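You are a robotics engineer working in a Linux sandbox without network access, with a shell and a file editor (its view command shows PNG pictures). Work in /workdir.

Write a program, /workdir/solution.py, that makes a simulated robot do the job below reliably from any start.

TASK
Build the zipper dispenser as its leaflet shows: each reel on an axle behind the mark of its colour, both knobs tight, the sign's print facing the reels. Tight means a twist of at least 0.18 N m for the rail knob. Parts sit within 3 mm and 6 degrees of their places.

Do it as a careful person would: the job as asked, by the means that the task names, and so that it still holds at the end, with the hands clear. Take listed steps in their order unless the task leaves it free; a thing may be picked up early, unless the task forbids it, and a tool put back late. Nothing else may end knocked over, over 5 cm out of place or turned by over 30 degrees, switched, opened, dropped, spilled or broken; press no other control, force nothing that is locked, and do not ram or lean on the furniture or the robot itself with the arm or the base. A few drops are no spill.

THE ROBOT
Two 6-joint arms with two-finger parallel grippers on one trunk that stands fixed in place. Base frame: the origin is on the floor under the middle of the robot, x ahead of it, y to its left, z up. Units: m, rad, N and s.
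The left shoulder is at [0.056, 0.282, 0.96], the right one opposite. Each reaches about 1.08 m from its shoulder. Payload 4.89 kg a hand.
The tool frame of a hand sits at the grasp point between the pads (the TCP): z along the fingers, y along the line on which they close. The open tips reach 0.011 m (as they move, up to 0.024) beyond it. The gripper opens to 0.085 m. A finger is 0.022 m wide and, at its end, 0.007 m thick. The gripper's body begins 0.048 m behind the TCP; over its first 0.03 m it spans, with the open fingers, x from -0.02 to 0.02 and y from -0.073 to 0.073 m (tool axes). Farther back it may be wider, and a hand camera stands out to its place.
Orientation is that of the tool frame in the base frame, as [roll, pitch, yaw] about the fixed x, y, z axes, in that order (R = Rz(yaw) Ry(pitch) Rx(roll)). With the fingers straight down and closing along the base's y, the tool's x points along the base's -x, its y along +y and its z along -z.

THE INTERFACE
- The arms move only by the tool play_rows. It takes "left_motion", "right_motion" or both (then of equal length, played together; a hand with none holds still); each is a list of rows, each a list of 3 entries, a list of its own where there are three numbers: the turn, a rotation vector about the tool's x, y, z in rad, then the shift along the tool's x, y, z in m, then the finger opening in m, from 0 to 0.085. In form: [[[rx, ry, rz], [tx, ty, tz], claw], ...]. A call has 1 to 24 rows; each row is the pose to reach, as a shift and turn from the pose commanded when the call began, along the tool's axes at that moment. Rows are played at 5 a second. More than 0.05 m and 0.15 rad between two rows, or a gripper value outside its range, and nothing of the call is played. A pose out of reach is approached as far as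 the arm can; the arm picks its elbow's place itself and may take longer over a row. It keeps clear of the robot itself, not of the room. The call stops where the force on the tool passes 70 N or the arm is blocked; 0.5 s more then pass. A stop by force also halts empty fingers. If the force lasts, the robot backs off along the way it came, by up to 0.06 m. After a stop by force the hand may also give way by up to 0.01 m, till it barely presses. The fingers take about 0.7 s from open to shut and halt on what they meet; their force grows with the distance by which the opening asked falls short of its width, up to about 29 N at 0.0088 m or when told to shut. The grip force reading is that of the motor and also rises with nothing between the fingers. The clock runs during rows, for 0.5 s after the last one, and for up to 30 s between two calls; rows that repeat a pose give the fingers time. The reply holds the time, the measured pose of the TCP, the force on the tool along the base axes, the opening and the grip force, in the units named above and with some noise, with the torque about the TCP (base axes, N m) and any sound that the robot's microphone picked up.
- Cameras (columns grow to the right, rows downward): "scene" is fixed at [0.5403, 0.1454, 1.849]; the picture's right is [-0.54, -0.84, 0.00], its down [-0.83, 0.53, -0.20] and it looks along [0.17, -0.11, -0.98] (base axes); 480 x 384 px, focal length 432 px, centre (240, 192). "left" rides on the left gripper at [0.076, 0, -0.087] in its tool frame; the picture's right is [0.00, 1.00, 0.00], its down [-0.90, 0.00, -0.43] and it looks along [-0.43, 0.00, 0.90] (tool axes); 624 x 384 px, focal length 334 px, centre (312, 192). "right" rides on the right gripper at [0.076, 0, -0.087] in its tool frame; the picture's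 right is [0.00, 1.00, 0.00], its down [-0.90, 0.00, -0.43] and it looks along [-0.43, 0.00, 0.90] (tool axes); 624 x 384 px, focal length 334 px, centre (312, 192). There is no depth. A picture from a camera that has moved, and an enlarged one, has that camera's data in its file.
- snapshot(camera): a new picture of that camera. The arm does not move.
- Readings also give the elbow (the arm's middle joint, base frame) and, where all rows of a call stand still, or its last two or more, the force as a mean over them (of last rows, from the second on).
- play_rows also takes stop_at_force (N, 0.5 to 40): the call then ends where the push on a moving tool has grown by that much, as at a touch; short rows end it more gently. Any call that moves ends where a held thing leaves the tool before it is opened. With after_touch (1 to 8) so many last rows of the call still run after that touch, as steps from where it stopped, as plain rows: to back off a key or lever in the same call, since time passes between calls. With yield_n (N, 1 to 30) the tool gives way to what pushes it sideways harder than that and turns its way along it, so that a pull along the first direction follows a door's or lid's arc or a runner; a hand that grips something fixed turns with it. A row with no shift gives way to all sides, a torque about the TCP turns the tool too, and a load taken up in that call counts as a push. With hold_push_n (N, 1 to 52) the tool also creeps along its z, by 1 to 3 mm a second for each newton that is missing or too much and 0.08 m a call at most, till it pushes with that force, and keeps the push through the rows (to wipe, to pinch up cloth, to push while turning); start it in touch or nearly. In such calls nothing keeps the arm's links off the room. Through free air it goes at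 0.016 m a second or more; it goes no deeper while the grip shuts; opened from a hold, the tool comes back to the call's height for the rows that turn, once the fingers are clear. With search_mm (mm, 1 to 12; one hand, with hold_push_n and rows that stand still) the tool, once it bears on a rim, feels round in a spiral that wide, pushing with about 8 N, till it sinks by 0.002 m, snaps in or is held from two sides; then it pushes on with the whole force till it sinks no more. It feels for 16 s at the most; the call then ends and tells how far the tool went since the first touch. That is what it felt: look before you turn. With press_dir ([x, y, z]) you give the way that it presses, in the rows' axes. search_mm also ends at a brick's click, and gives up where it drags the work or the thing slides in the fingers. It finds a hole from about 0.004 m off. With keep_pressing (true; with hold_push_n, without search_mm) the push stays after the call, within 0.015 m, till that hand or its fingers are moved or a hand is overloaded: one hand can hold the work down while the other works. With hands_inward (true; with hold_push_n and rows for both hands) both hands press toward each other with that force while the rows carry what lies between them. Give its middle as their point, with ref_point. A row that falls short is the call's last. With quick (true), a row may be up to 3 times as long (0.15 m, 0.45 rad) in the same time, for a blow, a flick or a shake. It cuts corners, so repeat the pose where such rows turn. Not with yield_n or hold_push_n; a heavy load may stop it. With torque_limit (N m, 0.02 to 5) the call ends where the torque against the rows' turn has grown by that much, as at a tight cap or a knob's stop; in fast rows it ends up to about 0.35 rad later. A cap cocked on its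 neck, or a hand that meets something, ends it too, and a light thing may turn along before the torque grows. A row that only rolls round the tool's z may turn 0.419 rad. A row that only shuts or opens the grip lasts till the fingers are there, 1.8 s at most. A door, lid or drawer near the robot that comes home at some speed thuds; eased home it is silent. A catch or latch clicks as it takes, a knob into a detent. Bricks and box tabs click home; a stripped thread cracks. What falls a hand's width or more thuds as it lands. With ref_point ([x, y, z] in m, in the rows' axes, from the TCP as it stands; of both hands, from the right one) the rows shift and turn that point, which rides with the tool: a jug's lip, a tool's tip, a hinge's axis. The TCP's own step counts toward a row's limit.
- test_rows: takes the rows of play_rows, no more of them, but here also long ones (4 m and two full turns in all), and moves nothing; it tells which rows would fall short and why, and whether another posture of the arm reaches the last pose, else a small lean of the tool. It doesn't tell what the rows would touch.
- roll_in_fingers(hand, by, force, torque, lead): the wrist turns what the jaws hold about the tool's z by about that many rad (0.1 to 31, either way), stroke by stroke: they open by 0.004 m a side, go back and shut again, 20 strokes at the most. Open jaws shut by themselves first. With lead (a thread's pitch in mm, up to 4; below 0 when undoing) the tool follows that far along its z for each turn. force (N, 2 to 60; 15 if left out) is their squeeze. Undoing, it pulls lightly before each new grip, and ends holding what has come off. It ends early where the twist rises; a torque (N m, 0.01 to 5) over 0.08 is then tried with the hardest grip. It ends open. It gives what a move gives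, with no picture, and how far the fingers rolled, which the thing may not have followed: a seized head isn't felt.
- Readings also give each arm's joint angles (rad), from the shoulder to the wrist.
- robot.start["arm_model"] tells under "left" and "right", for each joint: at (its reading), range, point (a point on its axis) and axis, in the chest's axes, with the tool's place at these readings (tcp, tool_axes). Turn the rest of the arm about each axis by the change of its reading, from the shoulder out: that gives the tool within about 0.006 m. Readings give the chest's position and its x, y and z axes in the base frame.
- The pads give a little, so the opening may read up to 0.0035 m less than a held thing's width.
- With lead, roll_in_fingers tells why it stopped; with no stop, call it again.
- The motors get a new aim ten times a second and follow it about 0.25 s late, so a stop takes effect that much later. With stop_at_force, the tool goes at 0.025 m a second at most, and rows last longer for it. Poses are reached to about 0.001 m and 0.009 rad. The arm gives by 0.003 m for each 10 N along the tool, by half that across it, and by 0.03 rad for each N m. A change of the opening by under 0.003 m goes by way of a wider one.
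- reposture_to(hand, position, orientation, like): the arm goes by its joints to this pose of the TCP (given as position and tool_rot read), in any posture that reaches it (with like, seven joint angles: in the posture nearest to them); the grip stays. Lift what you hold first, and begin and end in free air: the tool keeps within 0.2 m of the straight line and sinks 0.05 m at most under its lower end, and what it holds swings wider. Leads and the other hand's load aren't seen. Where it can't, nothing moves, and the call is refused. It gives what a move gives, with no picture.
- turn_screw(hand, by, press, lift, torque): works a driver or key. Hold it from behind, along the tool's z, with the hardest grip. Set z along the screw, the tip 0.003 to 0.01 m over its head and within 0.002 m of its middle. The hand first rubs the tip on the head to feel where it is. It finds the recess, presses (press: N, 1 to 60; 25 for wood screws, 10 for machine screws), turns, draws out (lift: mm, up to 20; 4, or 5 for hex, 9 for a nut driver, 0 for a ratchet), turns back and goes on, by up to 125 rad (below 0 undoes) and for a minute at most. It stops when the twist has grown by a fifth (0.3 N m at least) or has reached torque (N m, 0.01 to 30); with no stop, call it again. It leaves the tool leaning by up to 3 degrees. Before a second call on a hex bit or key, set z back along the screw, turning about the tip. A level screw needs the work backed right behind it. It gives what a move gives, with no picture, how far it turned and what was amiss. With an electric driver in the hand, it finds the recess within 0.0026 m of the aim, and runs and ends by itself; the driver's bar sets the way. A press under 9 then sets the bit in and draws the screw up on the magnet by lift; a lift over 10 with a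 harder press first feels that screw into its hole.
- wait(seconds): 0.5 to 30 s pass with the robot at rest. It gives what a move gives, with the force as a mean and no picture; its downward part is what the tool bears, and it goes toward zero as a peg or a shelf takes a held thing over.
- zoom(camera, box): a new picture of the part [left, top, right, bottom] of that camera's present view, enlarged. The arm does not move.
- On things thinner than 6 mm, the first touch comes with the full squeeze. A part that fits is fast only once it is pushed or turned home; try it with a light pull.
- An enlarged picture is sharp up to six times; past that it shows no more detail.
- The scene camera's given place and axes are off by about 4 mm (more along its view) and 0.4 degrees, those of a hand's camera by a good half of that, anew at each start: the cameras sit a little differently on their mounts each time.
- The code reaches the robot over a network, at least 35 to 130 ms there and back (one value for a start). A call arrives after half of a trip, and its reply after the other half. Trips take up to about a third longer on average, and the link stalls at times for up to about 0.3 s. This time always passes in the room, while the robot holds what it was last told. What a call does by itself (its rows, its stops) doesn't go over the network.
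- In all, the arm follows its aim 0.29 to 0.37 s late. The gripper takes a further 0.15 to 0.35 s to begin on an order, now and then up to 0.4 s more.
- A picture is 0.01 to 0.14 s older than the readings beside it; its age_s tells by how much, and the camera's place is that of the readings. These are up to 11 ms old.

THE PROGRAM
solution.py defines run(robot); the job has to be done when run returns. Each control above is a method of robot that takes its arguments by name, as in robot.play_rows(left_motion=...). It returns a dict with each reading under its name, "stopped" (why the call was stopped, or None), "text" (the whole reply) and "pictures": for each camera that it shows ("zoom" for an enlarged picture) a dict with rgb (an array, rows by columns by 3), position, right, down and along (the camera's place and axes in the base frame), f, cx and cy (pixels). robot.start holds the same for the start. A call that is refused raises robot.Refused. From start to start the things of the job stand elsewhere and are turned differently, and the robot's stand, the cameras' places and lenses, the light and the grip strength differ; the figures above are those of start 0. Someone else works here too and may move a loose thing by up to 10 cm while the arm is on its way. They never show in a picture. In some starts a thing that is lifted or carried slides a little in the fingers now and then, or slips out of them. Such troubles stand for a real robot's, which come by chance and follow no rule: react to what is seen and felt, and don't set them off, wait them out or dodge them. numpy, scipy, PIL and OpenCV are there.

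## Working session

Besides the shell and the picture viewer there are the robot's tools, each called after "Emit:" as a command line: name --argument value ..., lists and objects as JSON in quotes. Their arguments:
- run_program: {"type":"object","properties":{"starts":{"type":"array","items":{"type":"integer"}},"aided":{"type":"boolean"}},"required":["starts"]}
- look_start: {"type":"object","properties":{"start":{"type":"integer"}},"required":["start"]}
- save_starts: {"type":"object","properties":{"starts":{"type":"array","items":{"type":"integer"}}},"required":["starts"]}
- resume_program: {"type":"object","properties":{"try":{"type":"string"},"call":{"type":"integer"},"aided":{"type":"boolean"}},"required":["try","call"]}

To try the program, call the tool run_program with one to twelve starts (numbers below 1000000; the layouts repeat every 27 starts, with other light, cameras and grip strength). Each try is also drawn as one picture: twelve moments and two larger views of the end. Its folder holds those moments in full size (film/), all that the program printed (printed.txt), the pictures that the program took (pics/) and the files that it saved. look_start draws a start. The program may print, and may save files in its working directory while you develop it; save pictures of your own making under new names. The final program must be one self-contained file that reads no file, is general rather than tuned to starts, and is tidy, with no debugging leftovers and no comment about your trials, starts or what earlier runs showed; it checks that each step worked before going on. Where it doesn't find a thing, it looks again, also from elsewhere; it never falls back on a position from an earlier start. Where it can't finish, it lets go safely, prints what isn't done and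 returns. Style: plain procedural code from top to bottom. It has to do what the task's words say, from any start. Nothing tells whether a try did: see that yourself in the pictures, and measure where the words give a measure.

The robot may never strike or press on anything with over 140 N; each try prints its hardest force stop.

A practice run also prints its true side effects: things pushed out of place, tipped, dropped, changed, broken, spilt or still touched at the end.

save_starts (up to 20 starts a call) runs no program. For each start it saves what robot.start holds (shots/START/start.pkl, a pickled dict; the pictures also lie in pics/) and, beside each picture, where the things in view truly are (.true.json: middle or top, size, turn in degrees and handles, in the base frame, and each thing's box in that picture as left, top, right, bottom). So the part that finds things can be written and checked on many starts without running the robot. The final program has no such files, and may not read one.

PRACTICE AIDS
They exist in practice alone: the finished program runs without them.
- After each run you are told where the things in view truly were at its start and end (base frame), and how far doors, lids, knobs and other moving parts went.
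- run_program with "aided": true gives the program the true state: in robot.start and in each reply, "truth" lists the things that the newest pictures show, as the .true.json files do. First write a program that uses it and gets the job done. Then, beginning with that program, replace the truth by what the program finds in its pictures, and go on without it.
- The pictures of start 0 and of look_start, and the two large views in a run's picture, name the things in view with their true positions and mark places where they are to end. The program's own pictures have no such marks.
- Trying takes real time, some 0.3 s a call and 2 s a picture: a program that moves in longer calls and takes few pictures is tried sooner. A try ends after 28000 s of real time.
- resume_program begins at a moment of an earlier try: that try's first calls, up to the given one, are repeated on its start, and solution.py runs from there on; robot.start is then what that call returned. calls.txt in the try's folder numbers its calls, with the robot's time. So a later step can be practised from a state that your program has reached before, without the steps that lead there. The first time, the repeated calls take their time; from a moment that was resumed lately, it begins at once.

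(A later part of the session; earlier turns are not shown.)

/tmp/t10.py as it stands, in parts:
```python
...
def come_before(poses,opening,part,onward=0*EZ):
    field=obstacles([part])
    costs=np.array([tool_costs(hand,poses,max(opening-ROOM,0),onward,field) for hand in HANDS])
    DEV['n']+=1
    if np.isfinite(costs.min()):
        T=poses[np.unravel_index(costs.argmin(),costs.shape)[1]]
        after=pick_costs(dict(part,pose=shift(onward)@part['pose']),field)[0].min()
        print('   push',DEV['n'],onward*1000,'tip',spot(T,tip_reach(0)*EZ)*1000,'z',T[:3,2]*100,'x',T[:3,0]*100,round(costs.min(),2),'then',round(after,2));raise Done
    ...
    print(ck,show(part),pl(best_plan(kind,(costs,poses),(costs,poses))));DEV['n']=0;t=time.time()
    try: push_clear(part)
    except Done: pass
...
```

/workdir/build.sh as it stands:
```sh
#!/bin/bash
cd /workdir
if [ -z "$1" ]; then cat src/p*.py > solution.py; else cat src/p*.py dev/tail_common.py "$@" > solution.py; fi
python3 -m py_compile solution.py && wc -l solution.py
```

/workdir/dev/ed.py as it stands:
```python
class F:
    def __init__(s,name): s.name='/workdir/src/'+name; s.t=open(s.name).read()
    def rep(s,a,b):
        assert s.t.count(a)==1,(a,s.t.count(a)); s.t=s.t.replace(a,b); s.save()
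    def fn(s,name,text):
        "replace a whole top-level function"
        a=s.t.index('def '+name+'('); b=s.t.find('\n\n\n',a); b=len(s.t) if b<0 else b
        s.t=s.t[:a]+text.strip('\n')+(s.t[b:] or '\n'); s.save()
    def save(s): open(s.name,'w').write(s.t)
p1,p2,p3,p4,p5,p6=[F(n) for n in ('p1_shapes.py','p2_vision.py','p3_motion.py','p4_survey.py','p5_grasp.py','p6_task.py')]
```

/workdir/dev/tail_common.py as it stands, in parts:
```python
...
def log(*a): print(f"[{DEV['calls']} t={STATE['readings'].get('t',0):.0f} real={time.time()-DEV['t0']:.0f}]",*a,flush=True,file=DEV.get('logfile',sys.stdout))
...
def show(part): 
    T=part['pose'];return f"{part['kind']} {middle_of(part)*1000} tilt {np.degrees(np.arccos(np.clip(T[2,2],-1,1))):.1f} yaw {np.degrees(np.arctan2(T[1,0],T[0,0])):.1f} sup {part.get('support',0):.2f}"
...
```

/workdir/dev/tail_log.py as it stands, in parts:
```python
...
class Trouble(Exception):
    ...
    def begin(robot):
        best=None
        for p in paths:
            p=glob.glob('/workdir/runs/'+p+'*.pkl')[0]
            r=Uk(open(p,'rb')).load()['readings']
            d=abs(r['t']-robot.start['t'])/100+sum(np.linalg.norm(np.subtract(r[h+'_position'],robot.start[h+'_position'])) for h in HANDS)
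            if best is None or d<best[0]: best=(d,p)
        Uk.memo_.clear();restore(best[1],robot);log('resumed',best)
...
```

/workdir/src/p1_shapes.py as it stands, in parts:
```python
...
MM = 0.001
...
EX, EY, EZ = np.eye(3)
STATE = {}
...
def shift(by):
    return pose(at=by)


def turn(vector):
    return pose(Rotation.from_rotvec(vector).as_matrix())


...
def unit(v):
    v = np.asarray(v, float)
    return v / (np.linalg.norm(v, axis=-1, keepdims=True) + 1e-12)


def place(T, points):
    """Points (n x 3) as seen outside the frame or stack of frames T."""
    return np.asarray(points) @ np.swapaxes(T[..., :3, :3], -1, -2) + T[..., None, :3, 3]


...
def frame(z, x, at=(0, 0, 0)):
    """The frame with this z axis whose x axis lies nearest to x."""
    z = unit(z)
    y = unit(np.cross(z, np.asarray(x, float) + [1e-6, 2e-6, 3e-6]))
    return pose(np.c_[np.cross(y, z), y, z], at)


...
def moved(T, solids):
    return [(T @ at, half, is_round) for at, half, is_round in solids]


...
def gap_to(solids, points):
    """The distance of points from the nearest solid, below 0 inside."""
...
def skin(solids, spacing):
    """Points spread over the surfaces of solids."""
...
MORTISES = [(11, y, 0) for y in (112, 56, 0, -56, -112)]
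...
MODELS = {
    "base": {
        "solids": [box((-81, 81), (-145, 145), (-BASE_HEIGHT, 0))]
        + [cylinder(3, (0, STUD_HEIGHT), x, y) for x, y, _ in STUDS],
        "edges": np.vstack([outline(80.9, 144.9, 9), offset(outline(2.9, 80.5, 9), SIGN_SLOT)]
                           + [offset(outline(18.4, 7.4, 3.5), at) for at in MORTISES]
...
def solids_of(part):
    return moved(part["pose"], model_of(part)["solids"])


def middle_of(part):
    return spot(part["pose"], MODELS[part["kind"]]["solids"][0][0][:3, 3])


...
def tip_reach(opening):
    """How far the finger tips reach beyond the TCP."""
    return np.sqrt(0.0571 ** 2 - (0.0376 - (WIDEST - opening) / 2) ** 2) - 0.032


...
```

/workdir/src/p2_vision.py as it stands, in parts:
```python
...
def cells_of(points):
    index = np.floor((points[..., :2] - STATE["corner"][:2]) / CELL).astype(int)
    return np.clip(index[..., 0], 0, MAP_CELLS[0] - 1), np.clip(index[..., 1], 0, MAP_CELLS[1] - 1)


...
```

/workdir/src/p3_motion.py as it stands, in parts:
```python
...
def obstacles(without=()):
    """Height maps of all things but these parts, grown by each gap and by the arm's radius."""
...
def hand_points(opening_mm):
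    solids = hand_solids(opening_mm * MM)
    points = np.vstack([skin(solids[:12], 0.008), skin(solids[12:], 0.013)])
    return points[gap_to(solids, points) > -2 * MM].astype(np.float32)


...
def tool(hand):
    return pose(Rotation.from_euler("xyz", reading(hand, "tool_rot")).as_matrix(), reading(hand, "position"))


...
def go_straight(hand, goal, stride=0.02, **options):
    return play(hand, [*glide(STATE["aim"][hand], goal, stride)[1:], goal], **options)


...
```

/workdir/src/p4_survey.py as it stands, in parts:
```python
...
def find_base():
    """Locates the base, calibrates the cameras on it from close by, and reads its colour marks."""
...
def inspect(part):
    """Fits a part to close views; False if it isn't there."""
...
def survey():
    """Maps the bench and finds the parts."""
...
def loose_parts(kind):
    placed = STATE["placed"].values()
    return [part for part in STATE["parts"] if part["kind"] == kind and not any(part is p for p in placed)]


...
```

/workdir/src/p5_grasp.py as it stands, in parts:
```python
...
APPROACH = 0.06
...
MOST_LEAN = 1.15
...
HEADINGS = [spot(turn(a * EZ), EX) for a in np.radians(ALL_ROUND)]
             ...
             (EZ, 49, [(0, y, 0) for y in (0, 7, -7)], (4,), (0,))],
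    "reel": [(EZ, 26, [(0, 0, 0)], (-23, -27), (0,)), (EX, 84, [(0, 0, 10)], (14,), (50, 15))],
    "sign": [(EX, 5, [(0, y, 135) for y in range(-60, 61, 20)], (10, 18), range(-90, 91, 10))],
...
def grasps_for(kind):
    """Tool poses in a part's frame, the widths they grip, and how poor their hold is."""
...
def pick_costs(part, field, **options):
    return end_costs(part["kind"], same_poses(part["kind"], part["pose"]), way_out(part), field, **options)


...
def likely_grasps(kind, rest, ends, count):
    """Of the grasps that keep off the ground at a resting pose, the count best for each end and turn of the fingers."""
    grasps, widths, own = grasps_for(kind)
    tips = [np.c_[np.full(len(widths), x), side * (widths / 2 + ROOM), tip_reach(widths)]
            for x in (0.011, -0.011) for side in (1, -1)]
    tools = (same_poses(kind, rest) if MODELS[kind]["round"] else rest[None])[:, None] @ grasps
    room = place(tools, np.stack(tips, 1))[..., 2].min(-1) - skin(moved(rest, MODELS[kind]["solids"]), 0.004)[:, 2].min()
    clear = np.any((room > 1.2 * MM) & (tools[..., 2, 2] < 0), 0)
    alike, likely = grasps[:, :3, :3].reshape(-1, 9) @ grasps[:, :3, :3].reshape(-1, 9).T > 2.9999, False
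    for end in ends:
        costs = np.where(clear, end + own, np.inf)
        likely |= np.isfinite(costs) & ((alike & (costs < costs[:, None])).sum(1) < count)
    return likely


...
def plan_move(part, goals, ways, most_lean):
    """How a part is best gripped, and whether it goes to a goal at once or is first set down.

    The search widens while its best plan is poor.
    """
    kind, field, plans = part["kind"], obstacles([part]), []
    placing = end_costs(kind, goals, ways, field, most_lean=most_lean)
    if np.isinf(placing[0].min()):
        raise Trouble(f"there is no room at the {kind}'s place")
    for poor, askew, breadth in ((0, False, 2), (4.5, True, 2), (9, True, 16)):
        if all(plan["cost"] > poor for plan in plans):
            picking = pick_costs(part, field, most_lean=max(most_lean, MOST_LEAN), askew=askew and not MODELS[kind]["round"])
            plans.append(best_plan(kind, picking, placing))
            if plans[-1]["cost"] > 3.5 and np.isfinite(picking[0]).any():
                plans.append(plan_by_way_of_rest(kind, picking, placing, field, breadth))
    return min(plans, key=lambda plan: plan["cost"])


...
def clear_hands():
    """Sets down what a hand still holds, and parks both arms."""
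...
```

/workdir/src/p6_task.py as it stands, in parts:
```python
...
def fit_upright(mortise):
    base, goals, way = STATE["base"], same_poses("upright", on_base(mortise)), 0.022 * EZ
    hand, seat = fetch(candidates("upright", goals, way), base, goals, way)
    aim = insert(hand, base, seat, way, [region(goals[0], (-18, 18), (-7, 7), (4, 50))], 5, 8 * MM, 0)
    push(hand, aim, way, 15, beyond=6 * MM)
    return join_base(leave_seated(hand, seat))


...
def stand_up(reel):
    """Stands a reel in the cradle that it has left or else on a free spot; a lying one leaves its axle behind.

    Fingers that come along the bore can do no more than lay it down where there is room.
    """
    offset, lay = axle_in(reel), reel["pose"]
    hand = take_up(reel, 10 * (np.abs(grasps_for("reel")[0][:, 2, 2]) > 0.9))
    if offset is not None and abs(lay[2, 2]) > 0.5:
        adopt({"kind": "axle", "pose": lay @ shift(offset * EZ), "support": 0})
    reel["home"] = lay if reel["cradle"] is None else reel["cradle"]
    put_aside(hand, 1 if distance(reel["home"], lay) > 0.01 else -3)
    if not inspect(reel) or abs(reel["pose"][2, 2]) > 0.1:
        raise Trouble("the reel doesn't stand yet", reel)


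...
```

View /tmp/a.png

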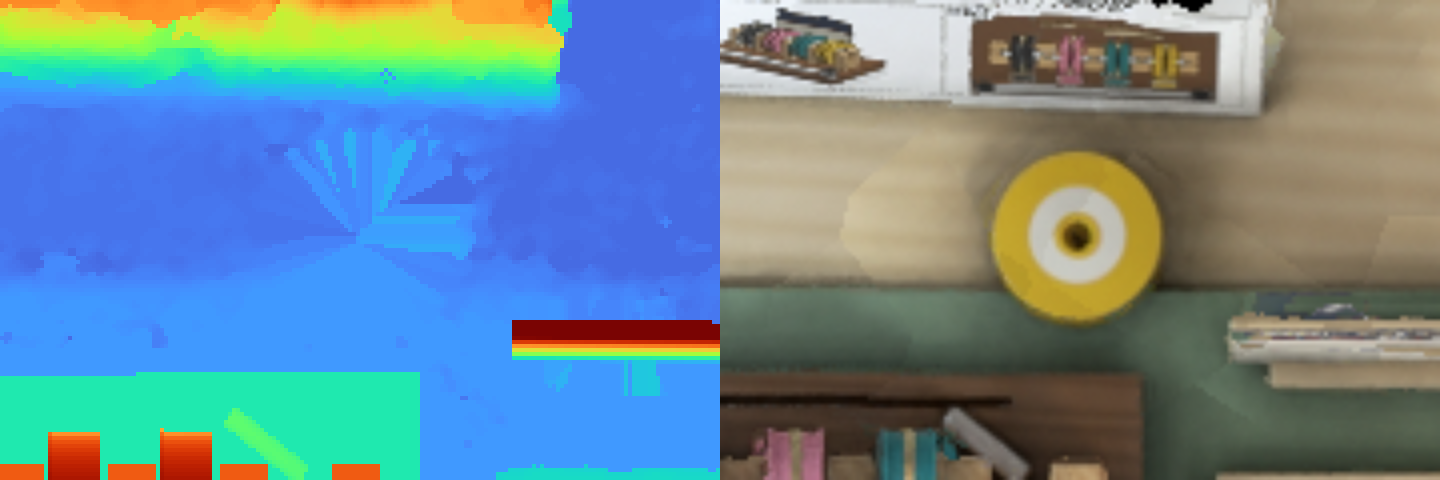

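```bash
cd /workdir && cat > /tmp/e6.py <<'EOF'
exec(open('/workdir/dev/ed.py').read())
p5.rep('(14,), (50, 15))],','(14, 10), (50, 35, 20))],')
p5.fn('push_clear','''def poses_behind(part, ahead):
    """Poses of the shut fingers just behind a part, from which they can push it ahead."""
    across, heights = np.cross(EZ, ahead), skin(solids_of(part), 0.003)[:, 2]
    fingers, found = hand_points(0)[hand_points(0)[:, 2] > -0.02], []
    for height, aside, lean, x in itertools.product(np.linspace(heights.min() + 5 * MM, heights.max() - 5 * MM, 3),
                                                    (0, 0.008, -0.008), (0, -0.4, 0.4), (ahead, across)):
        z, tips = unit(lean * ahead - EZ), np.r_[middle_of(part)[:2], height] + aside * across
        poses = np.array([frame(z, x, tips - back * ahead - tip_reach(0) * z) for back in np.arange(0, 0.1, 0.002)])
        T = poses[np.argmax(gap_to(solids_of(part), place(poses, fingers)).min(1) > 3 * MM)]
        found += [T, T @ turn(np.pi * EZ)]
    return np.array(found)


def push_clear(part):
    """Pushes a part that leaves the fingers no room toward the open."""
    field, points = obstacles([part]), skin(solids_of(part), 0.005)

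    def cost(step):
        swept = points + np.outer((0.3, 0.6, 1), step)[:, None] + 4 * MM * EZ
        gripping = pick_costs(dict(part, pose=shift(step) @ part["pose"]), field)[0].min()
        return 200 * np.mean(swept[..., 2] < field[0][cells_of(swept)]) + min(gripping, 20) + 20 * step[0]

    steps = np.array([length * heading for length in (0.035, 0.07) for heading in HEADINGS])
    costs = np.array([cost(step) for step in steps])
    for step in steps[np.argsort(costs, kind="stable")[:np.sum(costs < 25)]]:
        hand = come_before(poses_behind(part, unit(step)), 0, part, step)
        if hand:
            break
    else:
        raise Trouble(f"there is no way to the {part['kind']}")
    behind = STATE["aim"][hand] @ shift(APPROACH * EZ)
    if not go_straight(hand, behind, 0.004, stop_at_force=3):
        go_straight(hand, shift(step) @ behind, 0.003, stop_at_force=10)
        part["pose"] = shift((tool(hand) - behind)[:3, 3] - 3 * MM * unit(step)) @ part["pose"]
        go_straight(hand, shift(-3 * MM * unit(step)) @ STATE["aim"][hand], 0.003)
    go_straight(hand, STATE["aim"][hand] @ shift(-APPROACH * EZ))
''')
EOF
python3 /tmp/e6.py; sed -i '/^    if kind==.reel.:/,$d' /tmp/t10.py; python3 /tmp/t10.py; python3 /tmp/t9.py | head -12
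```

```text
028_start34/ck_1671_reel.pkl axle [810.1   5.3 796.4] tilt 23.5 yaw 13.6 sup 0.95 inf
   push 1 [-35.   0.   0.] tip [834.1   5.3 815.6] z [ 37.1  -0.  -92.8] x [   0. -100.    0.] 0.84 then 0.48
   cpu 11
028_start29/ck_2428_reel.pkl reel [947.1 -41.  759. ] tilt 7.3 yaw -124.8 sup 0.70 right 6.97 w 0.084 z [ 43.1 -20.2 -88. ] at [947.8 -40.6 770.1]
   push 15 [  9.1 -33.8   0. ] tip [925.9   7.2 772.2] z [  9.6 -35.9 -92.8] x [96.6 25.9 -0. ] 0.66 then 1.35
   cpu 8
028_start33/ck_1801_reel.pkl axle [865.1 338.3 762.4] tilt 69.6 yaw 7.9 sup 0.84 inf
   push 1 [-67.6  18.1   0. ] tip [882.6 341.9 771. ] z [  -0.    0. -100.] x [-25.9 -96.6   0. ] 0.14 then 0.17
   cpu 4
028_start32/ck_1272_knob.pkl knob [699.1 278.9 759.3] tilt 86.8 yaw 102.1 sup 0.71 inf
   push 12 [ -0. -35.   0.] tip [691.1 300.9 766.8] z [   0.    0. -100.] x [-100.   -0.    0.] 1.5 then 0.14
   cpu 11
028_start34/ck_1671_reel.pkl axle [810.   4. 777.] tilt 90.0 yaw 0.0 sup 0.95 inf
   push 1 [-35.   0.   0.] tip [850.   4. 777.] z [   0.    0. -100.] x [ -0. 100.   0.] 1.96 then 1.1
   cpu 4
028_start34/ck_1671_reel.pkl axle [810.   4. 777.] tilt 90.0 yaw 17.2 sup 0.95 inf
   push 1 [-35.   0.   0.] tip [850.    4.  776.4] z [   0.    0. -100.] x [ -0. 100.   0.] 1.96 then 1.9
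   cpu 4
028_start34/ck_1671_reel.pkl axle [815.  13. 777.] tilt 90.0 yaw 0.0 sup 0.95 inf
   push 3 [-35.   0.   0.] tip [855.   5. 777.] z [   0.    0. -100.] x [ -0. 100.   0.] 2.04 then 1.9
   cpu 5
028_start34/ck_1671_reel.pkl axle [790.   4. 777.] tilt 90.0 yaw 11.5 sup 0.95 left 3.93 w 0.012 z [   0.    0. -100.] at [761.6  -1.8 799.1]
    there is no way to the axle
   cpu 5
[ 0.   0.   0.   0.  -0.6 -0.6 -0.8 -0.8 -0.9 -0.9 -0.6 -0.6 -0.8 -0.8 -0.9 -0.9] (array([0. , 0. , 0. , 0. , 0.1, 0.1, 0.1, 0.1, 0.1, 0.1, 0.1, 0.1, 0.1, 0.1, 0.1, 0.1]), array([0.3, 0.3, 0.4, 0.4, 5.3, 5.2, 5.3, 5.2, 5.3, 5.2, 5.4, 5.3, 5.4, 5.3, 5.4, 5.3]))
028_start34/ck_1671_reel.pkl axle [810.1   5.3 796.4] tilt 23.5 yaw 13.6 sup 0.95 buried False inf
028_start29/ck_2213_clear_hands.pkl reel [938.4  -9.  757.6] tilt 7.9 yaw -0.0 sup 0.78 buried False left 6.44 w 0.084 z [ 28.9 -40.7 -86.6] at [939.4  -8.4 768.7]
[[inf inf inf inf inf inf 1.4 1.4 inf inf inf inf 0.5 0.8 inf inf]
 [inf inf inf inf inf inf 1.5 inf inf inf inf inf 2.2 inf inf inf]]
028_start29/ck_2428_reel.pkl reel [947.1 -41.  759. ] tilt 7.3 yaw -124.8 sup 0.70 buried False right 6.97 w 0.084 z [ 43.1 -20.2 -88. ] at [947.8 -40.6 770.1]
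[[inf inf inf inf inf inf inf inf inf inf inf inf 1.7 2.4 inf inf]
 [inf inf inf inf inf inf 1.  inf inf 2.9 inf inf 0.8 inf 2.2 1.8]]
028_start34/ck_1234_reel.pkl reel [809.6  24.7 850.6] tilt 0.8 yaw 0.0 sup 0.81 buried False right 5.81 w 0.084 z [  0.9  56.6 -82.4] at [809.5  26.2 858.4]
[[inf inf inf inf 0.7 0.6 0.3 0.3 0.1 0.1 0.7 0.6 0.3 0.3 0.1 0.1]
 [inf inf inf inf 0.6 0.6 0.3 0.3 0.1 0.1 0.6 0.6 0.3 0.3 0.1 0.1]]
028_start31/ck_1383_reel.pkl reel [774.7 245.3 773.3] tilt 13.2 yaw 0.0 sup 0.86 buried False left 5.62 w 0.084 z [-14.7  35.3 -92.4] at [774.3 248.5 780.6]
```

```bash
cd /workdir && cat > /tmp/e7.py <<'EOF'
exec(open('/workdir/dev/ed.py').read())
p6.rep('''    Fingers that come along the bore can do no more than lay it down where there is room.
''','''    Fingers that come nearly along the bore may have to lay it down first where there is room.
''')
p6.rep('''10 * (np.abs(grasps_for("reel")[0][:, 2, 2]) > 0.9))''','''20 * np.maximum(np.abs(grasps_for("reel")[0][:, 2, 2]) - 0.65, 0))''')
p5.rep('''    room = place(tools, np.stack(tips, 1))[..., 2].min(-1) - skin(moved(rest, MODELS[kind]["solids"]), 0.004)[:, 2].min()
''','''    ground = skin(moved(rest, MODELS[kind]["solids"]), 0.004)[:, 2].min()
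    room = place(tools, np.stack(tips, 1))[..., 2].min(-1) - ground
''')
p5.rep('''            picking = pick_costs(part, field, most_lean=max(most_lean, MOST_LEAN), askew=askew and not MODELS[kind]["round"])
''','''            askew &= not MODELS[kind]["round"]
            picking = pick_costs(part, field, most_lean=max(most_lean, MOST_LEAN), askew=askew)
''')
EOF
python3 /tmp/e7.py; ./build.sh; python3 dev/lint.py; cat > /tmp/run.py <<'EOF'
def run(robot):
    begin(robot)
    find_base();clear_hands();survey()
    STATE['placed'][fit_upright,MORTISES[0]]=fit_upright(MORTISES[0])
    knob=loose_parts('knob')[0]
    if inspect(knob):
        push_clear(knob);log('pushed',show(knob));log(inspect(knob),show(knob))
    clear_hands()
EOF
tail -30 dev/tail_log.py
```

```text
2488 solution.py
never used {'_'}
long lines []
    g.__name__=name;globals()[name]=g
for n in ('fit_upright','fit_rail','fit_knob','fit_reel','fit_sign','clear_hands'): before(n)
STEPS={(globals()[f.__name__],at):name for (f,at),name in STEPS.items()}
_run=run
def run(robot):
    import traceback
    try: _run(robot)
    except Exception: log(traceback.format_exc());print(traceback.format_exc()[-600:])
    log('END',len(STATE['placed']))
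def resume_from(paths,skip=True):
    "makes run() go on from the checkpoint that suits the start"
    import glob
    def begin(robot):
        best=None
        for p in paths:
            p=glob.glob('/workdir/runs/'+p+'*.pkl')[0]
            r=Uk(open(p,'rb')).load()['readings']
            d=abs(r['t']-robot.start['t'])/100+sum(np.linalg.norm(np.subtract(r[h+'_position'],robot.start[h+'_position'])) for h in HANDS)
            if best is None or d<best[0]: best=(d,p)
        Uk.memo_.clear();restore(best[1],robot);log('resumed',best)
    globals()['begin']=begin
    for name in ('survey','clear_hands') if skip else ():
        def once(name=name,f=globals()[name]): globals()[name]=f
        globals()[name]=once
def after_wander(r,t,hand,*a): log('  wander',hand,None if r is None else len(r),f'margin {a[-1]*1000:.0f} cpu {t:.1f}')
wrap('wander',after_wander)
def after_drag(r,t,part): log('  dragged',show(part))
wrap('push_clear',after_drag)
def after_print(r,t,sign): log('  print',show(sign))
wrap('print_forward',after_print)
```

```bash
cd /workdir && cat /tmp/run.py && cat build.sh && ls src dev bak && wc -l src/*.py
```

```text
def run(robot):
    begin(robot)
    find_base();clear_hands();survey()
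    STATE['placed'][fit_upright,MORTISES[0]]=fit_upright(MORTISES[0])
    knob=loose_parts('knob')[0]
    if inspect(knob):
        push_clear(knob);log('pushed',show(knob));log(inspect(knob),show(knob))
    clear_hands()
#!/bin/bash
cd /workdir
if [ -z "$1" ]; then cat src/p*.py > solution.py; else cat src/p*.py dev/tail_common.py "$@" > solution.py; fi
python3 -m py_compile solution.py && wc -l solution.py
bak:
src_0740
src_0935
src_1205

dev:
cal0.py
cal1.py
cal2.py
cal_0.pkl
cal_1.pkl
cal_10.pkl
cal_4.pkl
cal_5.pkl
cal_6.pkl
cal_7.pkl
cal_8.pkl
cal_9.pkl
e1.py
e2.py
e3.py
ed.py
inject.py
lib0.py
lib1.py
lint.py
map_0.pkl
map_1.pkl
map_10.pkl
map_4.pkl
map_5.pkl
map_6.pkl
map_7.pkl
map_8.pkl
map_9.pkl
off.py
prep.py
st1.py
st_0.pkl
st_1.pkl
st_10.pkl
st_4.pkl
st_5.pkl
st_6.pkl
st_7.pkl
st_8.pkl
st_9.pkl
t1.py
t2.py
t3.py
t4.py
t5.py
t6.py
tail_a.py
tail_common.py
tail_log.py
tail_probe.py
tail_r.py
tail_s.py
vt.py

src:
p1_shapes.py
p2_vision.py
p3_motion.py
p4_survey.py
p5_grasp.py
p6_task.py
   368 src/p1_shapes.py
   611 src/p2_vision.py
   392 src/p3_motion.py
   256 src/p4_survey.py
   533 src/p5_grasp.py
   328 src/p6_task.py
  2488 total
```

```bash
cd /workdir && cp solution.py bak/solution_clean_1208.py && ./build.sh dev/tail_log.py /tmp/run.py && cat dev/tail_common.py dev/tail_log.py
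```

```text
2660 solution.py


# ======================= development only
import pickle, time, os, sys
np.set_printoptions(precision=1,suppress=True,linewidth=200)
DEV={'calls':0,'t0':time.time(),'n':0}
_call=call
def call(name,**kw):
    DEV['calls']+=1
    r=_call(name,**kw)
    if r.get('stopped'): log(f"    {name} stopped:",r['stopped'][:110])
    if 'truth' in r: DEV['truth']=r['truth']
    for line in r.get('text','').split('\n'):
        if line.startswith(('sound','heard')) or 'microphone' in line: log('    SOUND',line[:150])
    return r
def log(*a): print(f"[{DEV['calls']} t={STATE['readings'].get('t',0):.0f} real={time.time()-DEV['t0']:.0f}]",*a,flush=True,file=DEV.get('logfile',sys.stdout))
class Pk(pickle.Pickler):
    def persistent_id(self,o):
        if isinstance(o,dict) and 'tones' in o:
            if 'file' not in o:
                DEV['n']+=1;o['file']=f"{DEV['dir']}/v{DEV['calls']}_{DEV['n']}.pkl"
                pickle.dump({k:v for k,v in o.items() if k!='tones'},open(os.path.basename(o['file']),'wb'))
            return o['file']
        if o is STATE.get('robot'): return 'robot'
        if callable(o) and getattr(o,'__name__','').startswith('fit_'): return 'fn:'+o.__name__
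class Uk(pickle.Unpickler):
    memo_={}
    def persistent_load(self,f):
        if f=='robot': return None
        if f.startswith('fn:'): return globals()[f[3:]]
        if f not in self.memo_:
            v=pickle.load(open(f,'rb'));v['tones']=tones_of(v['rgb']);v.setdefault('slack',0.0006);self.memo_[f]=v
        return self.memo_[f]
def checkpoint(tag):
    with open(f"ck_{DEV['calls']}_{tag}.pkl",'wb') as f: Pk(f).dump(STATE)
    log('checkpoint',tag)
def restore(path,robot=None):
    STATE.clear();STATE.update(Uk(open(path,'rb')).load());STATE['robot']=robot
    DEV['calls']=int(os.path.basename(path).split('_')[1])
    if 'placed' not in STATE:
        STATE['placed']={};STATE['threaded']=False;STATE['hues']=dict(zip(MARKS,STATE['hues']))
        for p in STATE['parts']:
            if p.get('placed'):
                p['seat']=inv(STATE['base']['pose'])@p['pose']
                k=min([k for k in STEPS if k[0].__name__=='fit_'+p['kind']],key=lambda k:abs(k[1][1]*MM-p['seat'][1,3]));STATE['placed'][k]=p
    STATE.setdefault('tried grasps',[]);STATE.setdefault('cradles',{})
    if not isinstance(STATE['threaded'],set): STATE['threaded']=set(MARKS[:1]) if STATE['threaded'] else set()
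    for p in STATE['held'].values(): p.setdefault('square grip',p['grip'])
    if robot is not None: STATE['readings'].update(robot.start)
def show(part): 
    T=part['pose'];return f"{part['kind']} {middle_of(part)*1000} tilt {np.degrees(np.arccos(np.clip(T[2,2],-1,1))):.1f} yaw {np.degrees(np.arctan2(T[1,0],T[0,0])):.1f} sup {part.get('support',0):.2f}"
def overlay(name,views,parts,others=()):
    ims=[]
    for view in views:
        im=view['rgb'].copy()
        for part in parts:
            if len(parts)==1 and len(views)>1 and 'correction' not in view: parts=[part]=[fit(part,[dict(view,slack=1e-5)],1.5*MM,others,(0.0006,)*3+(1e-4,)*3)]
            pts,miss,_,pix,found=match_edges(part,view,1.2*MM,list(others)+[s for p in parts if p is not part for s in solids_of(p)])
            ok=(found>0.3)&(np.abs(miss)<np.hypot(0.7*pix,0.35*MM))
            for p,o in zip(project(view,pts),ok): cv2.circle(im,tuple(int(round(x*16)) for x in p),22,(0,255,0) if o else (255,0,0),-1,cv2.LINE_AA,4)
        ims.append(im)
    cv2.imwrite(f"o{DEV['calls']:04d}_{name}.jpg",np.hstack(ims)[...,::-1])
DEV['dir']=os.getcwd();DEV['logfile']=open('log.txt','a')
def wrap(name,after):
    f=globals()[name]
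    def g(*a,**k):
        t=time.process_time();r=f(*a,**k);after(r,time.process_time()-t,*a,**k);return r
    g.__name__=name;globals()[name]=g
def after_inspect(r,t,part):
    log('inspect',r,show(part),f'cpu {t:.1f}')
    overlay('inspect_'+part['kind'],DEV['views'][-3:] if not r else part['views'],[part],all_solids([part]))
wrap('inspect',after_inspect)
DEV['views']=[]
def after_picture(r,t,*a,**k): DEV['views']=DEV['views'][-3:]+[r]
wrap('picture',after_picture)
def after_refit(r,t,part,views,others,slack,axes=None,*a,**k):
    who=sys._getframe(2).f_code.co_name
    if who not in ('take_hold','is_seated','follow'): return
    axes=shift(middle_of(part)) if axes is None else axes
    d=inv(axes)@r['pose']@inv(part['pose'])@axes
    log(' refit',who,part['kind'],f"sup {r['support']:.2f}",'moved',(middle_of(r)-middle_of(part))@axes[:3,:3]*1000,np.degrees(turn_vector(d)),*[f"{v['camera'][0]} {v['support']:.2f} {(spot(v['correction'],middle_of(part))-middle_of(part))*1000}" for v in views if 'correction' in v])
    anchor=sys._getframe(2).f_locals.get('anchor',STATE['base'] if who=='is_seated' else None)
    if len(views)<=4 and who!='follow': overlay(who+'_'+part['kind'],views,[r]+([anchor] if anchor else []),all_solids([p for p in STATE['parts'] if p is anchor or (p['kind']==part['kind'] and distance(p['pose'],part['pose'])<0.012)]))
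wrap('refit',after_refit)
def after_fingers(r,t,hand,views,others,at,good):
    r,slipped=r
    f=sys._getframe(2);who=f.f_code.co_name;part=STATE['held'][hand]
    d=inv(at)@r['pose']@inv(part['grip']);q=inv(at)@r['pose']@inv(part['square grip'])
    log(' fingers',who,part['kind'],'SLIPPED' if slipped else '',f"n {r['shown']}",f"sup {r['support']:.2f} w {float(reading(hand,'grip_width'))*1000:.1f}",'moved',(middle_of(r)-middle_of(dict(part,pose=at@part['grip'])))@at[:3,:3]*1000,np.degrees(turn_vector(d)),'off square %.1f'%np.degrees(np.linalg.norm(turn_vector(q))),*[f"{v['camera'][0]} {v['support']:.2f} {(spot(v['correction'],middle_of(part))-middle_of(part))*1000}" for v in views if 'correction' in v],f'cpu {t:.0f}')
    anchor=f.f_locals.get('anchor')
    overlay(who+'_'+part['kind'],views,[r]+([anchor] if anchor else []),all_solids([part,anchor]) if anchor else others)
wrap('find_in_fingers',after_fingers)
def after_lean(r,t,part,*a):
    if r and sys._getframe(2).f_code.co_name=='is_seated':
        b=max(r,key=lambda p:p['support']);log('  lean fit',f"sup {b['support']:.2f}",(middle_of(b)-middle_of(part))@part['pose'][:3,:3]*1000,np.degrees(turn_vector(inv(part['pose'])@b['pose'])))
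wrap('rival_fits',after_lean)
def after_wiggle(r,t,hand,way): log('  wiggle',reading(hand,'ft_force'))
wrap('wiggle',after_wiggle)
def after_let(r,t,hand): log('  let go',hand)
wrap('let_go',after_let)
_take_hold=take_hold
def take_hold(part,plan):
    G=plan['from']@inv(plan['grip']);H=plan.get('to',plan['from'])@inv(plan['grip'])
    log('plan',plan['hand'],f"cost {plan.get('cost',0):.2f} w {plan['width']*1000:.0f}",'rest' if plan.get('rest') else '','z pick',G[:3,2]*100,'z place',H[:3,2]*100,'tcp in part',inv(plan['grip'])[:3,3]*1000,'to',plan.get('to',plan['from'])[:3,3]*1000,'skew %.0f'%np.degrees(offness(part,plan['from'])[1]))
    _take_hold(part,plan)
    log(' picked, width',reading(plan['hand'],'grip_width')*1000,'force',reading(plan['hand'],'ft_force'))
def after_survey(r,t):
    log('survey',len(STATE['map']['views']),f'cpu {t:.0f}')
    for p in STATE['parts']: log('    ',show(p),f"lik {p.get('likeness',0):.2f}")
    for p in STATE['doubtful']:
        if p['support']>0.4: log('     ?',show(p),f"lik {p.get('likeness',0):.2f}")
    H=obstacles()[0]
    im=cv2.applyColorMap(np.clip((H-0.72)*1300,0,255).astype(np.uint8),cv2.COLORMAP_TURBO)[::-1,::-1]
    cv2.imwrite(f"map{DEV['calls']}.png",np.hstack([im,np.clip(STATE['map']['colours']*220,0,255).astype(np.uint8)[::-1,::-1,::-1]]))
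wrap('survey',after_survey)
def after_push(r,t,hand,*a,**k): log('  push left %.1f'%(r*1000),reading(hand,'ft_force'),reading(hand,'moment')*1000)
wrap('push',after_push)
def after_axle_in(r,t,reel): log('  axle_in',r)
wrap('axle_in',after_axle_in)
def after_plan(r,t,part,*a): log(f'  plan_move cost {r["cost"]:.2f} cpu {t:.0f}')
wrap('plan_move',after_plan)
def after_claw(r,t,hand,o):
    if sys._getframe(2).f_code.co_name=='centre_axle': log('  pinch',o*1000,r*1000)
wrap('set_claw',after_claw)
def after_seated(r,t,part,views):
    if not r: log('  NOT SEATED',show(part))
wrap('is_seated',after_seated)
class Trouble(Exception):
    def __init__(s,m,part=None):
        super().__init__(m);s.part=part;log('TROUBLE',m)
def before(name):
    f=globals()[name]
    def g(*a):
        log('=====',name,a);checkpoint(name[4:] if a else name);return f(*a)
    g.__name__=name;globals()[name]=g
for n in ('fit_upright','fit_rail','fit_knob','fit_reel','fit_sign','clear_hands'): before(n)
STEPS={(globals()[f.__name__],at):name for (f,at),name in STEPS.items()}
_run=run
def run(robot):
    import traceback
    try: _run(robot)
    except Exception: log(traceback.format_exc());print(traceback.format_exc()[-600:])
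    log('END',len(STATE['placed']))
def resume_from(paths,skip=True):
    "makes run() go on from the checkpoint that suits the start"
    import glob
    def begin(robot):
        best=None
        for p in paths:
            p=glob.glob('/workdir/runs/'+p+'*.pkl')[0]
            r=Uk(open(p,'rb')).load()['readings']
            d=abs(r['t']-robot.start['t'])/100+sum(np.linalg.norm(np.subtract(r[h+'_position'],robot.start[h+'_position'])) for h in HANDS)
            if best is None or d<best[0]: best=(d,p)
        Uk.memo_.clear();restore(best[1],robot);log('resumed',best)
    globals()['begin']=begin
    for name in ('survey','clear_hands') if skip else ():
        def once(name=name,f=globals()[name]): globals()[name]=f
        globals()[name]=once
def after_wander(r,t,hand,*a): log('  wander',hand,None if r is None else len(r),f'margin {a[-1]*1000:.0f} cpu {t:.1f}')
wrap('wander',after_wander)
def after_drag(r,t,part): log('  dragged',show(part))
wrap('push_clear',after_drag)
def after_print(r,t,sign): log('  print',show(sign))
wrap('print_forward',after_print)
```

```bash
cd /workdir && cat src/p6_task.py
```

```text
# --------------------------------------------------------------- the steps

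def region(T, x, y, z):
    """Points over a box (mm) in the frame T."""
    return place(T, skin([box(x, y, z)], 0.015))


def insert(hand, anchor, seat, way, sights, force, short=2 * MM, beyond=3 * MM, rub=True):
    """Lines the held part up with its seat on an anchor and pushes it along its way, till no more than short is left.

    Gives the seat's pose as the hand's own readings have it.
    """
    part, aim = STATE["held"][hand], anchor["pose"] @ seat
    for _ in range(4):
        if not is_near(hand, shift(way) @ aim) and carry(hand, aim, way):
            slide(hand, shift(2 * way) @ aim, 0.004)
            raise Trouble(f"something is in the {part['kind']}'s way")
        aim = take_aim(hand, anchor, seat, sights)
        if is_near(hand, shift(way) @ aim):
            settle(hand, tool_for(hand, shift(way) @ aim))
            slide(hand, shift(way) @ aim, 0.01)
            left = push(hand, aim, way, force, beyond=beyond)
            if left > short and rub:
                wiggle(hand, way)
                left = push(hand, aim, way, force, beyond=beyond)
            if left < short:
                return aim
            slide(hand, shift(way) @ aim, 0.004)
    raise Trouble(f"the {part['kind']} doesn't go in", part)


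def leave_seated(hand, seat):
    """Lets go of a part and makes sure that it sits at its seat on the base; gives that part."""
    part = STATE["held"][hand]
    let_go(hand)
    part.update(seat=seat, pose=STATE["base"]["pose"] @ seat)
    views = [picture(either, middle_of(part), 0.22) for either in HANDS if not is_parked(either)]
    if not is_seated(part, against_base(views)):
        raise Trouble(f"the {part['kind']} doesn't sit in its place", part)
    return part


def join_base(part):
    """Counts a part that is fast on the base as a piece of it; gives that part."""
    model, own = STATE["base"]["model"], MODELS[part["kind"]]
    model["solids"] = model["solids"] + moved(part["seat"], own["solids"])
    if part["kind"] == "upright":
        model["edges"] = np.vstack([model["edges"], offset(own["edges"], part["seat"][:3, 3] / MM)])
    forget(part)
    return part


def fit_upright(mortise):
    base, goals, way = STATE["base"], same_poses("upright", on_base(mortise)), 0.022 * EZ
    hand, seat = fetch(candidates("upright", goals, way), base, goals, way)
    aim = insert(hand, base, seat, way, [region(goals[0], (-18, 18), (-7, 7), (4, 50))], 5, 8 * MM, 0)
    push(hand, aim, way, 15, beyond=6 * MM)
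    return join_base(leave_seated(hand, seat))


def fit_rail(middle):
    base, goals, way = STATE["base"], same_poses("rail", on_base(middle)), (STUD_HEIGHT + 6) * MM * EZ
    hand, seat = fetch(candidates("rail", goals, way), base, goals, way)
    insert(hand, base, seat, way, [region(on_base(stud), (-9, 9), (-13, 13), (15, 46)) for stud in STUDS], 5)
    return join_base(leave_seated(hand, seat))


def start_knob(goals):
    """Sets a knob on a stud and feels that it has dropped over its end; gives that knob and its hand."""
    base, way = STATE["base"], (STUD_HEIGHT - RAIL_HEIGHT + 7) * MM * EZ
    hand, seat = fetch(candidates("knob", goals, way), base, goals, way, most_lean=0.05)
    knob, sights = STATE["held"][hand], [region(goals[0], (-13, 13), (-13, 13), (3, 22))] * 2
    for _ in range(3):
        aim = insert(hand, base, seat, way, sights, 4, 12 * MM, rub=False)
        touching = tool(hand)
        felt = play(hand, [STATE["aim"][hand]] * 3, hold_push_n=8, search_mm=4)
        STATE["aim"][hand] = tool(hand)
        if felt and "held from two sides" in felt and (knob["pose"] - aim)[2, 3] < 8.5 * MM:
            if (touching - tool(hand))[2, 3] < 2 * MM:
                go_straight(hand, touching, 0.004, stop_at_force=15)
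            return knob, hand
        slide(hand, shift(way) @ knob["pose"], 0.004)
    raise Trouble("the knob doesn't find its stud", knob)


def fit_knob(stud):
    seat = shift((np.array(stud) + RAIL_HEIGHT * EZ) * MM)
    goals = same_poses("knob", STATE["base"]["pose"] @ seat)
    begun = [(knob, None) for knob in loose_parts("knob")
             if distance(knob["pose"], goals[0]) < 0.008 and inspect(knob) and knob["pose"][2, 2] > 0.9]
    knob, hand = begun[0] if begun else start_knob(goals)
    # The wrist turns about its own axis, so the knob has to lie on that.
    if hand and (np.hypot(*(tool(hand) - knob["pose"])[:2, 3]) > 2 * MM or tool(hand)[2, 2] > -0.998):
        let_go(hand)
        hand = None
    if not hand:
        knob["pose"] = shift(knob["pose"][:3, 3])
        picking = pick_costs(knob, obstacles([knob]), most_lean=0.05)
        plan = best_plan("knob", picking, picking)
        hand = plan["hand"]
        take_hold(knob, plan)
    for _ in range(6):
        stopped = call("roll_in_fingers", hand=hand, by=25, force=20, torque=KNOB_TORQUE, lead=1.0)["stopped"]
        STATE["aim"][hand] = tool(hand)
        if stopped and "torque asked for" in stopped:
            return join_base(leave_seated(hand, seat))
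        if stopped and "nothing" in stopped:
            break
    let_go(hand)
    raise Trouble("the knob doesn't get tight", knob)


def tape_hue(reel):
    rings = ((42.5, 8), (42.5, -8), (33, 13.5), (33, -13.5))
    points = place(reel["pose"], np.vstack([circle(*ring, 1, 48)[:, :3] for ring in rings]))
    return hue(colour_at(reel["views"], points[points[:, 2] >= np.percentile(points[:, 2], 80)], solids_of(reel)))


def reel_for(mark):
    """The loose reel that goes behind a mark, when each free mark gets the reel most like it."""
    marks = [free for free in MARKS if (fit_reel, free) not in STATE["placed"]]
    reels = loose_parts("reel")
    reels += itertools.islice(confirmed_doubts("reel"), max(len(marks) - len(reels), 0))
    if len(reels) < len(marks):
        raise Trouble("a reel is not to be seen")
    unlike = np.array([[np.sum((tape - STATE["hues"][free]) ** 2) for free in marks] for tape in map(tape_hue, reels)])
    order = min(itertools.permutations(range(len(reels)), len(marks)),
                key=lambda order: unlike[order, range(len(marks))].sum())
    return reels[order[marks.index(mark)]]


def axle_in(reel):
    """How far along its bore a reel's views show an axle; None if they show none."""
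    slack, others, T = (7e-4, 7e-4, 0.003, 0.025, 0.025, 0.01), all_solids(), reel["pose"]
    fits = [fit({"kind": "axle", "pose": T @ shift(z * EZ)}, reel["views"], 2 * MM, others, slack, T)
            for z in np.arange(-0.016, 0.017, 0.004)]
    best = max(fits, key=lambda axle: axle["support"])
    return spot(inv(T), middle_of(best))[2] if best["support"] > 0.45 else None


def thread_axle(reel):
    """Pushes an axle through a reel's bore."""
    goals, length = same_poses("axle", reel["pose"]), 0.043
    ways = length * goals[:, :3, 2]
    hand, seat = fetch(candidates("axle", goals, ways), reel, goals, ways)
    axle, goal = STATE["held"][hand], reel["pose"] @ seat
    sights = [region(goal, (-8, 8), (-8, 8), (14, 40))]
    insert(hand, reel, seat, length * goal[:3, 2], sights, 2.5, 13 * MM, -1 * MM, rub=False)
    let_go(hand)
    forget(axle)


def centre_axle(reel):
    """Pinches the axle's ends, so that it stands out alike on both sides of the reel; False if no axle is felt."""
    offset, middle, axis = axle_in(reel) or 0, middle_of(reel), reel["pose"][:3, 2]
    ways = [spot(turn(a * axis), -EZ) for a in np.radians(np.arange(-45, 46, 15))]
    for opening in (WIDEST, min(AXLE_LENGTH + ROOM + abs(offset), WIDEST)):
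        pinches = [frame(z, np.cross(side * axis, z), middle + offset / 2 * axis + (2 * MM - tip_reach(opening)) * z)
                   for z in ways for side in (1, -1)]
        hand = come_before(np.array(pinches), opening, reel)
        if hand:
            break
    else:
        stand_up(reel)
        raise Trouble("the reel had to be moved to reach its axle", reel)
    over = STATE["aim"][hand]
    pinch = over @ shift(APPROACH * EZ)
    stopped = (go_straight(hand, pinch, 0.005, stop_at_force=3)
               or go_straight(hand, shift(-offset / 2 * axis) @ pinch, 0.003, stop_at_force=5))
    width = opening if stopped else set_claw(hand, AXLE_LENGTH - 8 * MM)
    set_claw(hand, opening)
    go_straight(hand, over)
    if width > AXLE_LENGTH + 2.5 * MM:
        raise Trouble("the fingers met something at the axle's ends", reel)
    return width > AXLE_LENGTH - 4 * MM


def give_axle(reel, mark):
    """Sees to it that a reel has an axle in its middle."""
    if mark in STATE["threaded"] and centre_axle(reel):
        return
    STATE["threaded"].add(mark)
    thread_axle(reel)
    if not inspect(reel):
        raise Trouble("the reel didn't stay where it was")
    if not centre_axle(reel):
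        raise Trouble("the axle isn't felt in the reel")


def stand_up(reel):
    """Stands a reel in the cradle that it has left or else on a free spot; a lying one leaves its axle behind.

    Fingers that come nearly along the bore may have to lay it down first where there is room.
    """
    offset, lay = axle_in(reel), reel["pose"]
    hand = take_up(reel, 20 * np.maximum(np.abs(grasps_for("reel")[0][:, 2, 2]) - 0.65, 0))
    if offset is not None and abs(lay[2, 2]) > 0.5:
        adopt({"kind": "axle", "pose": lay @ shift(offset * EZ), "support": 0})
    reel["home"] = lay if reel["cradle"] is None else reel["cradle"]
    put_aside(hand, 1 if distance(reel["home"], lay) > 0.01 else -3)
    if not inspect(reel) or abs(reel["pose"][2, 2]) > 0.1:
        raise Trouble("the reel doesn't stand yet", reel)


def fit_reel(mark):
    base, reel, way = STATE["base"], reel_for(mark), 0.028 * EZ
    reel["seat"] = shift(np.array([MORTISES[0][0], mark[1], AXLE_HEIGHT]) * MM) @ turn(np.pi / 2 * EX)
    goal = base["pose"] @ reel["seat"]
    if not inspect(reel):
        raise Trouble("the reel isn't where it was")
    if np.all(np.less(offness(reel, goal), (SEATED["reel"] * MM, 0.08))):
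        return reel
    reel["cradle"] = STATE["cradles"].get(mark)
    if lies_on_base(reel) or abs(reel["pose"][2, 2]) > 0.1:
        stand_up(reel)
    STATE["cradles"].setdefault(mark, reel["pose"])
    give_axle(reel, mark)
    for stray in filter(inspect, filter(lies_on_base, loose_parts("axle"))):
        put_aside(take_up(stray), -10)
    hand, seat = fetch([reel], base, same_poses("reel", goal), way)
    insert(hand, base, seat, way, [region(goal, (-8, 8), (18, 36), (-25, 25))], 3, rub=False)
    return leave_seated(hand, seat)


def print_forward(sign):
    """The sign, its pose turned so that the printed side, with its blue band on top, is toward -x."""
    band = np.array([(-3, y, z) for y in range(-72, 73, 12) for z in (110, 125, 144)]) * MM
    middle, views = shift(0.075 * EZ), sign["views"]
    poses = np.array([sign["pose"] @ middle @ turn(np.pi * axis) @ inv(middle) for axis in (0 * EZ, EX, EY, EZ)])
    for more in (0, 1, 1):
        views = close_views(sign, more, views)
        hues = np.array([hue(colour_at([view for view in views if (inv(T) @ view["pose"])[0, 3] < -0.08],
                                       place(T, band))) for T in poses])
        blueness = hues[:, 2] - hues[:, 0] + 0.02 * poses[:, 2, 2]
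        if blueness.max() > 0.1:
            break
    sign["pose"] = poses[blueness.argmax()]
    return sign


def fit_sign(slot):
    """The sign enters with one corner, slides to that end of the slot, and is then set level."""
    base, goals, way = STATE["base"], on_base(slot, -SLOT_DEPTH)[None], (SLOT_DEPTH + 6) * MM * EZ
    hand, seat = fetch(map(print_forward, candidates("sign", goals, way)), base, goals, way, most_lean=1.45)
    sign, side = STATE["held"][hand], 1 if hand == "right" else -1
    tipped = nudged(np.eye(4), np.array([0, 0, 0, -0.09 * side, 0, 0]), np.array([0, 0.08 * side, 0.008]))
    entry = shift((0, -0.005 * side, 0.006)) @ tipped
    corner = region(goals[0], (-3, 3), (68 * side, 84 * side), (SLOT_DEPTH + 2, SLOT_DEPTH + 25))
    for _ in range(3):
        aim = insert(hand, base, seat @ entry, SLOT_DEPTH * MM * EZ, [corner] * 2, 2.5, 3 * MM, 0)
        slide(hand, shift(0.01 * side * base["pose"][:3, 1]) @ aim, 1 * MM, stop_at_force=1.5)
        go_straight(hand, tool_for(hand, sign["pose"] @ inv(tipped)), 2 * MM, stop_at_force=5)
        aim = aim @ inv(entry)
        if angle(sign["pose"], aim) < 0.03 and push(hand, aim, way, 5, beyond=3 * MM) < 6 * MM:
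            # Fingers that are only just open keep the sign from toppling against the slot's wall.
            set_claw(hand, sign["width"] + 4 * MM)
            return leave_seated(hand, seat)
        slide(hand, shift(way) @ sign["pose"], 0.004)
    raise Trouble("the sign doesn't go in", sign)


# ----------------------------------------------------------------- the job

STEPS = {(step, at): f"{name} {number}" if len(places) > 1 else name
         for step, name, places in ((fit_upright, "upright", MORTISES), (fit_rail, "rail", [RAIL_MIDDLE]),
                                    (fit_knob, "knob", STUDS), (fit_reel, "reel", MARKS),
                                    (fit_sign, "sign", [SIGN_SLOT]))
         for number, at in enumerate(places, 1)}
MOST_TRIES = 5


def begin(robot):
    pictures = robot.start["pictures"]
    STATE.update(robot=robot, readings=dict(robot.start), held={}, parts=[], placed={}, refuted=[], cradles={},
                 threaded=set(), chance=np.random.default_rng(0), claw={hand: WIDEST for hand in HANDS},
                 mount={camera: np.eye(4) for camera in pictures})
    STATE["tried grasps"] = []
    STATE["aim"] = {hand: tool(hand) for hand in HANDS}
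    STATE["lens"] = {camera: make_view(shot, camera, (), WIDEST if camera in HANDS else None)
                     for camera, shot in pictures.items()}


def take_step(step, at):
    """After a mishap with a part, a step is tried again at once if that part is found where it was left."""
    for _ in range(2):
        try:
            return step(at)
        except Trouble as trouble:
            clear_hands()
            if not (trouble.part and inspect(trouble.part)):
                raise
            print(f"Trying again: {trouble}")
    return step(at)


def build():
    """Takes the steps that are left, in the leaflet's order, and looks the result over."""
    if "hues" not in STATE:
        find_base()
    clear_hands()
    survey()
    for step, at in STEPS:
        if (step, at) not in STATE["placed"]:
            STATE["placed"][step, at] = take_step(step, at)
            STATE["tried grasps"].clear()
    clear_hands()
    views = sweep("right", [-0.09]) + sweep("left", [0.09])
    follow_base(views)
    check_placed(views)


def run(robot):
    begin(robot)
    tries = collections.Counter()
    while len(STATE["placed"]) < len(STEPS) and max(tries.values(), default=0) < MOST_TRIES:
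        try:
            build()
        except (Trouble, robot.Refused) as trouble:
            print(f"Looking the bench over again: {trouble}")
        tries[len(STATE["placed"])] += 1
    try:
        clear_hands()
    except (Trouble, robot.Refused) as trouble:
        print(f"The hands aren't clear: {trouble}")
    left = [name for step, name in STEPS.items() if step not in STATE["placed"]]
    print("Not done: " + ", ".join(left) if left else "The dispenser is built.")
```

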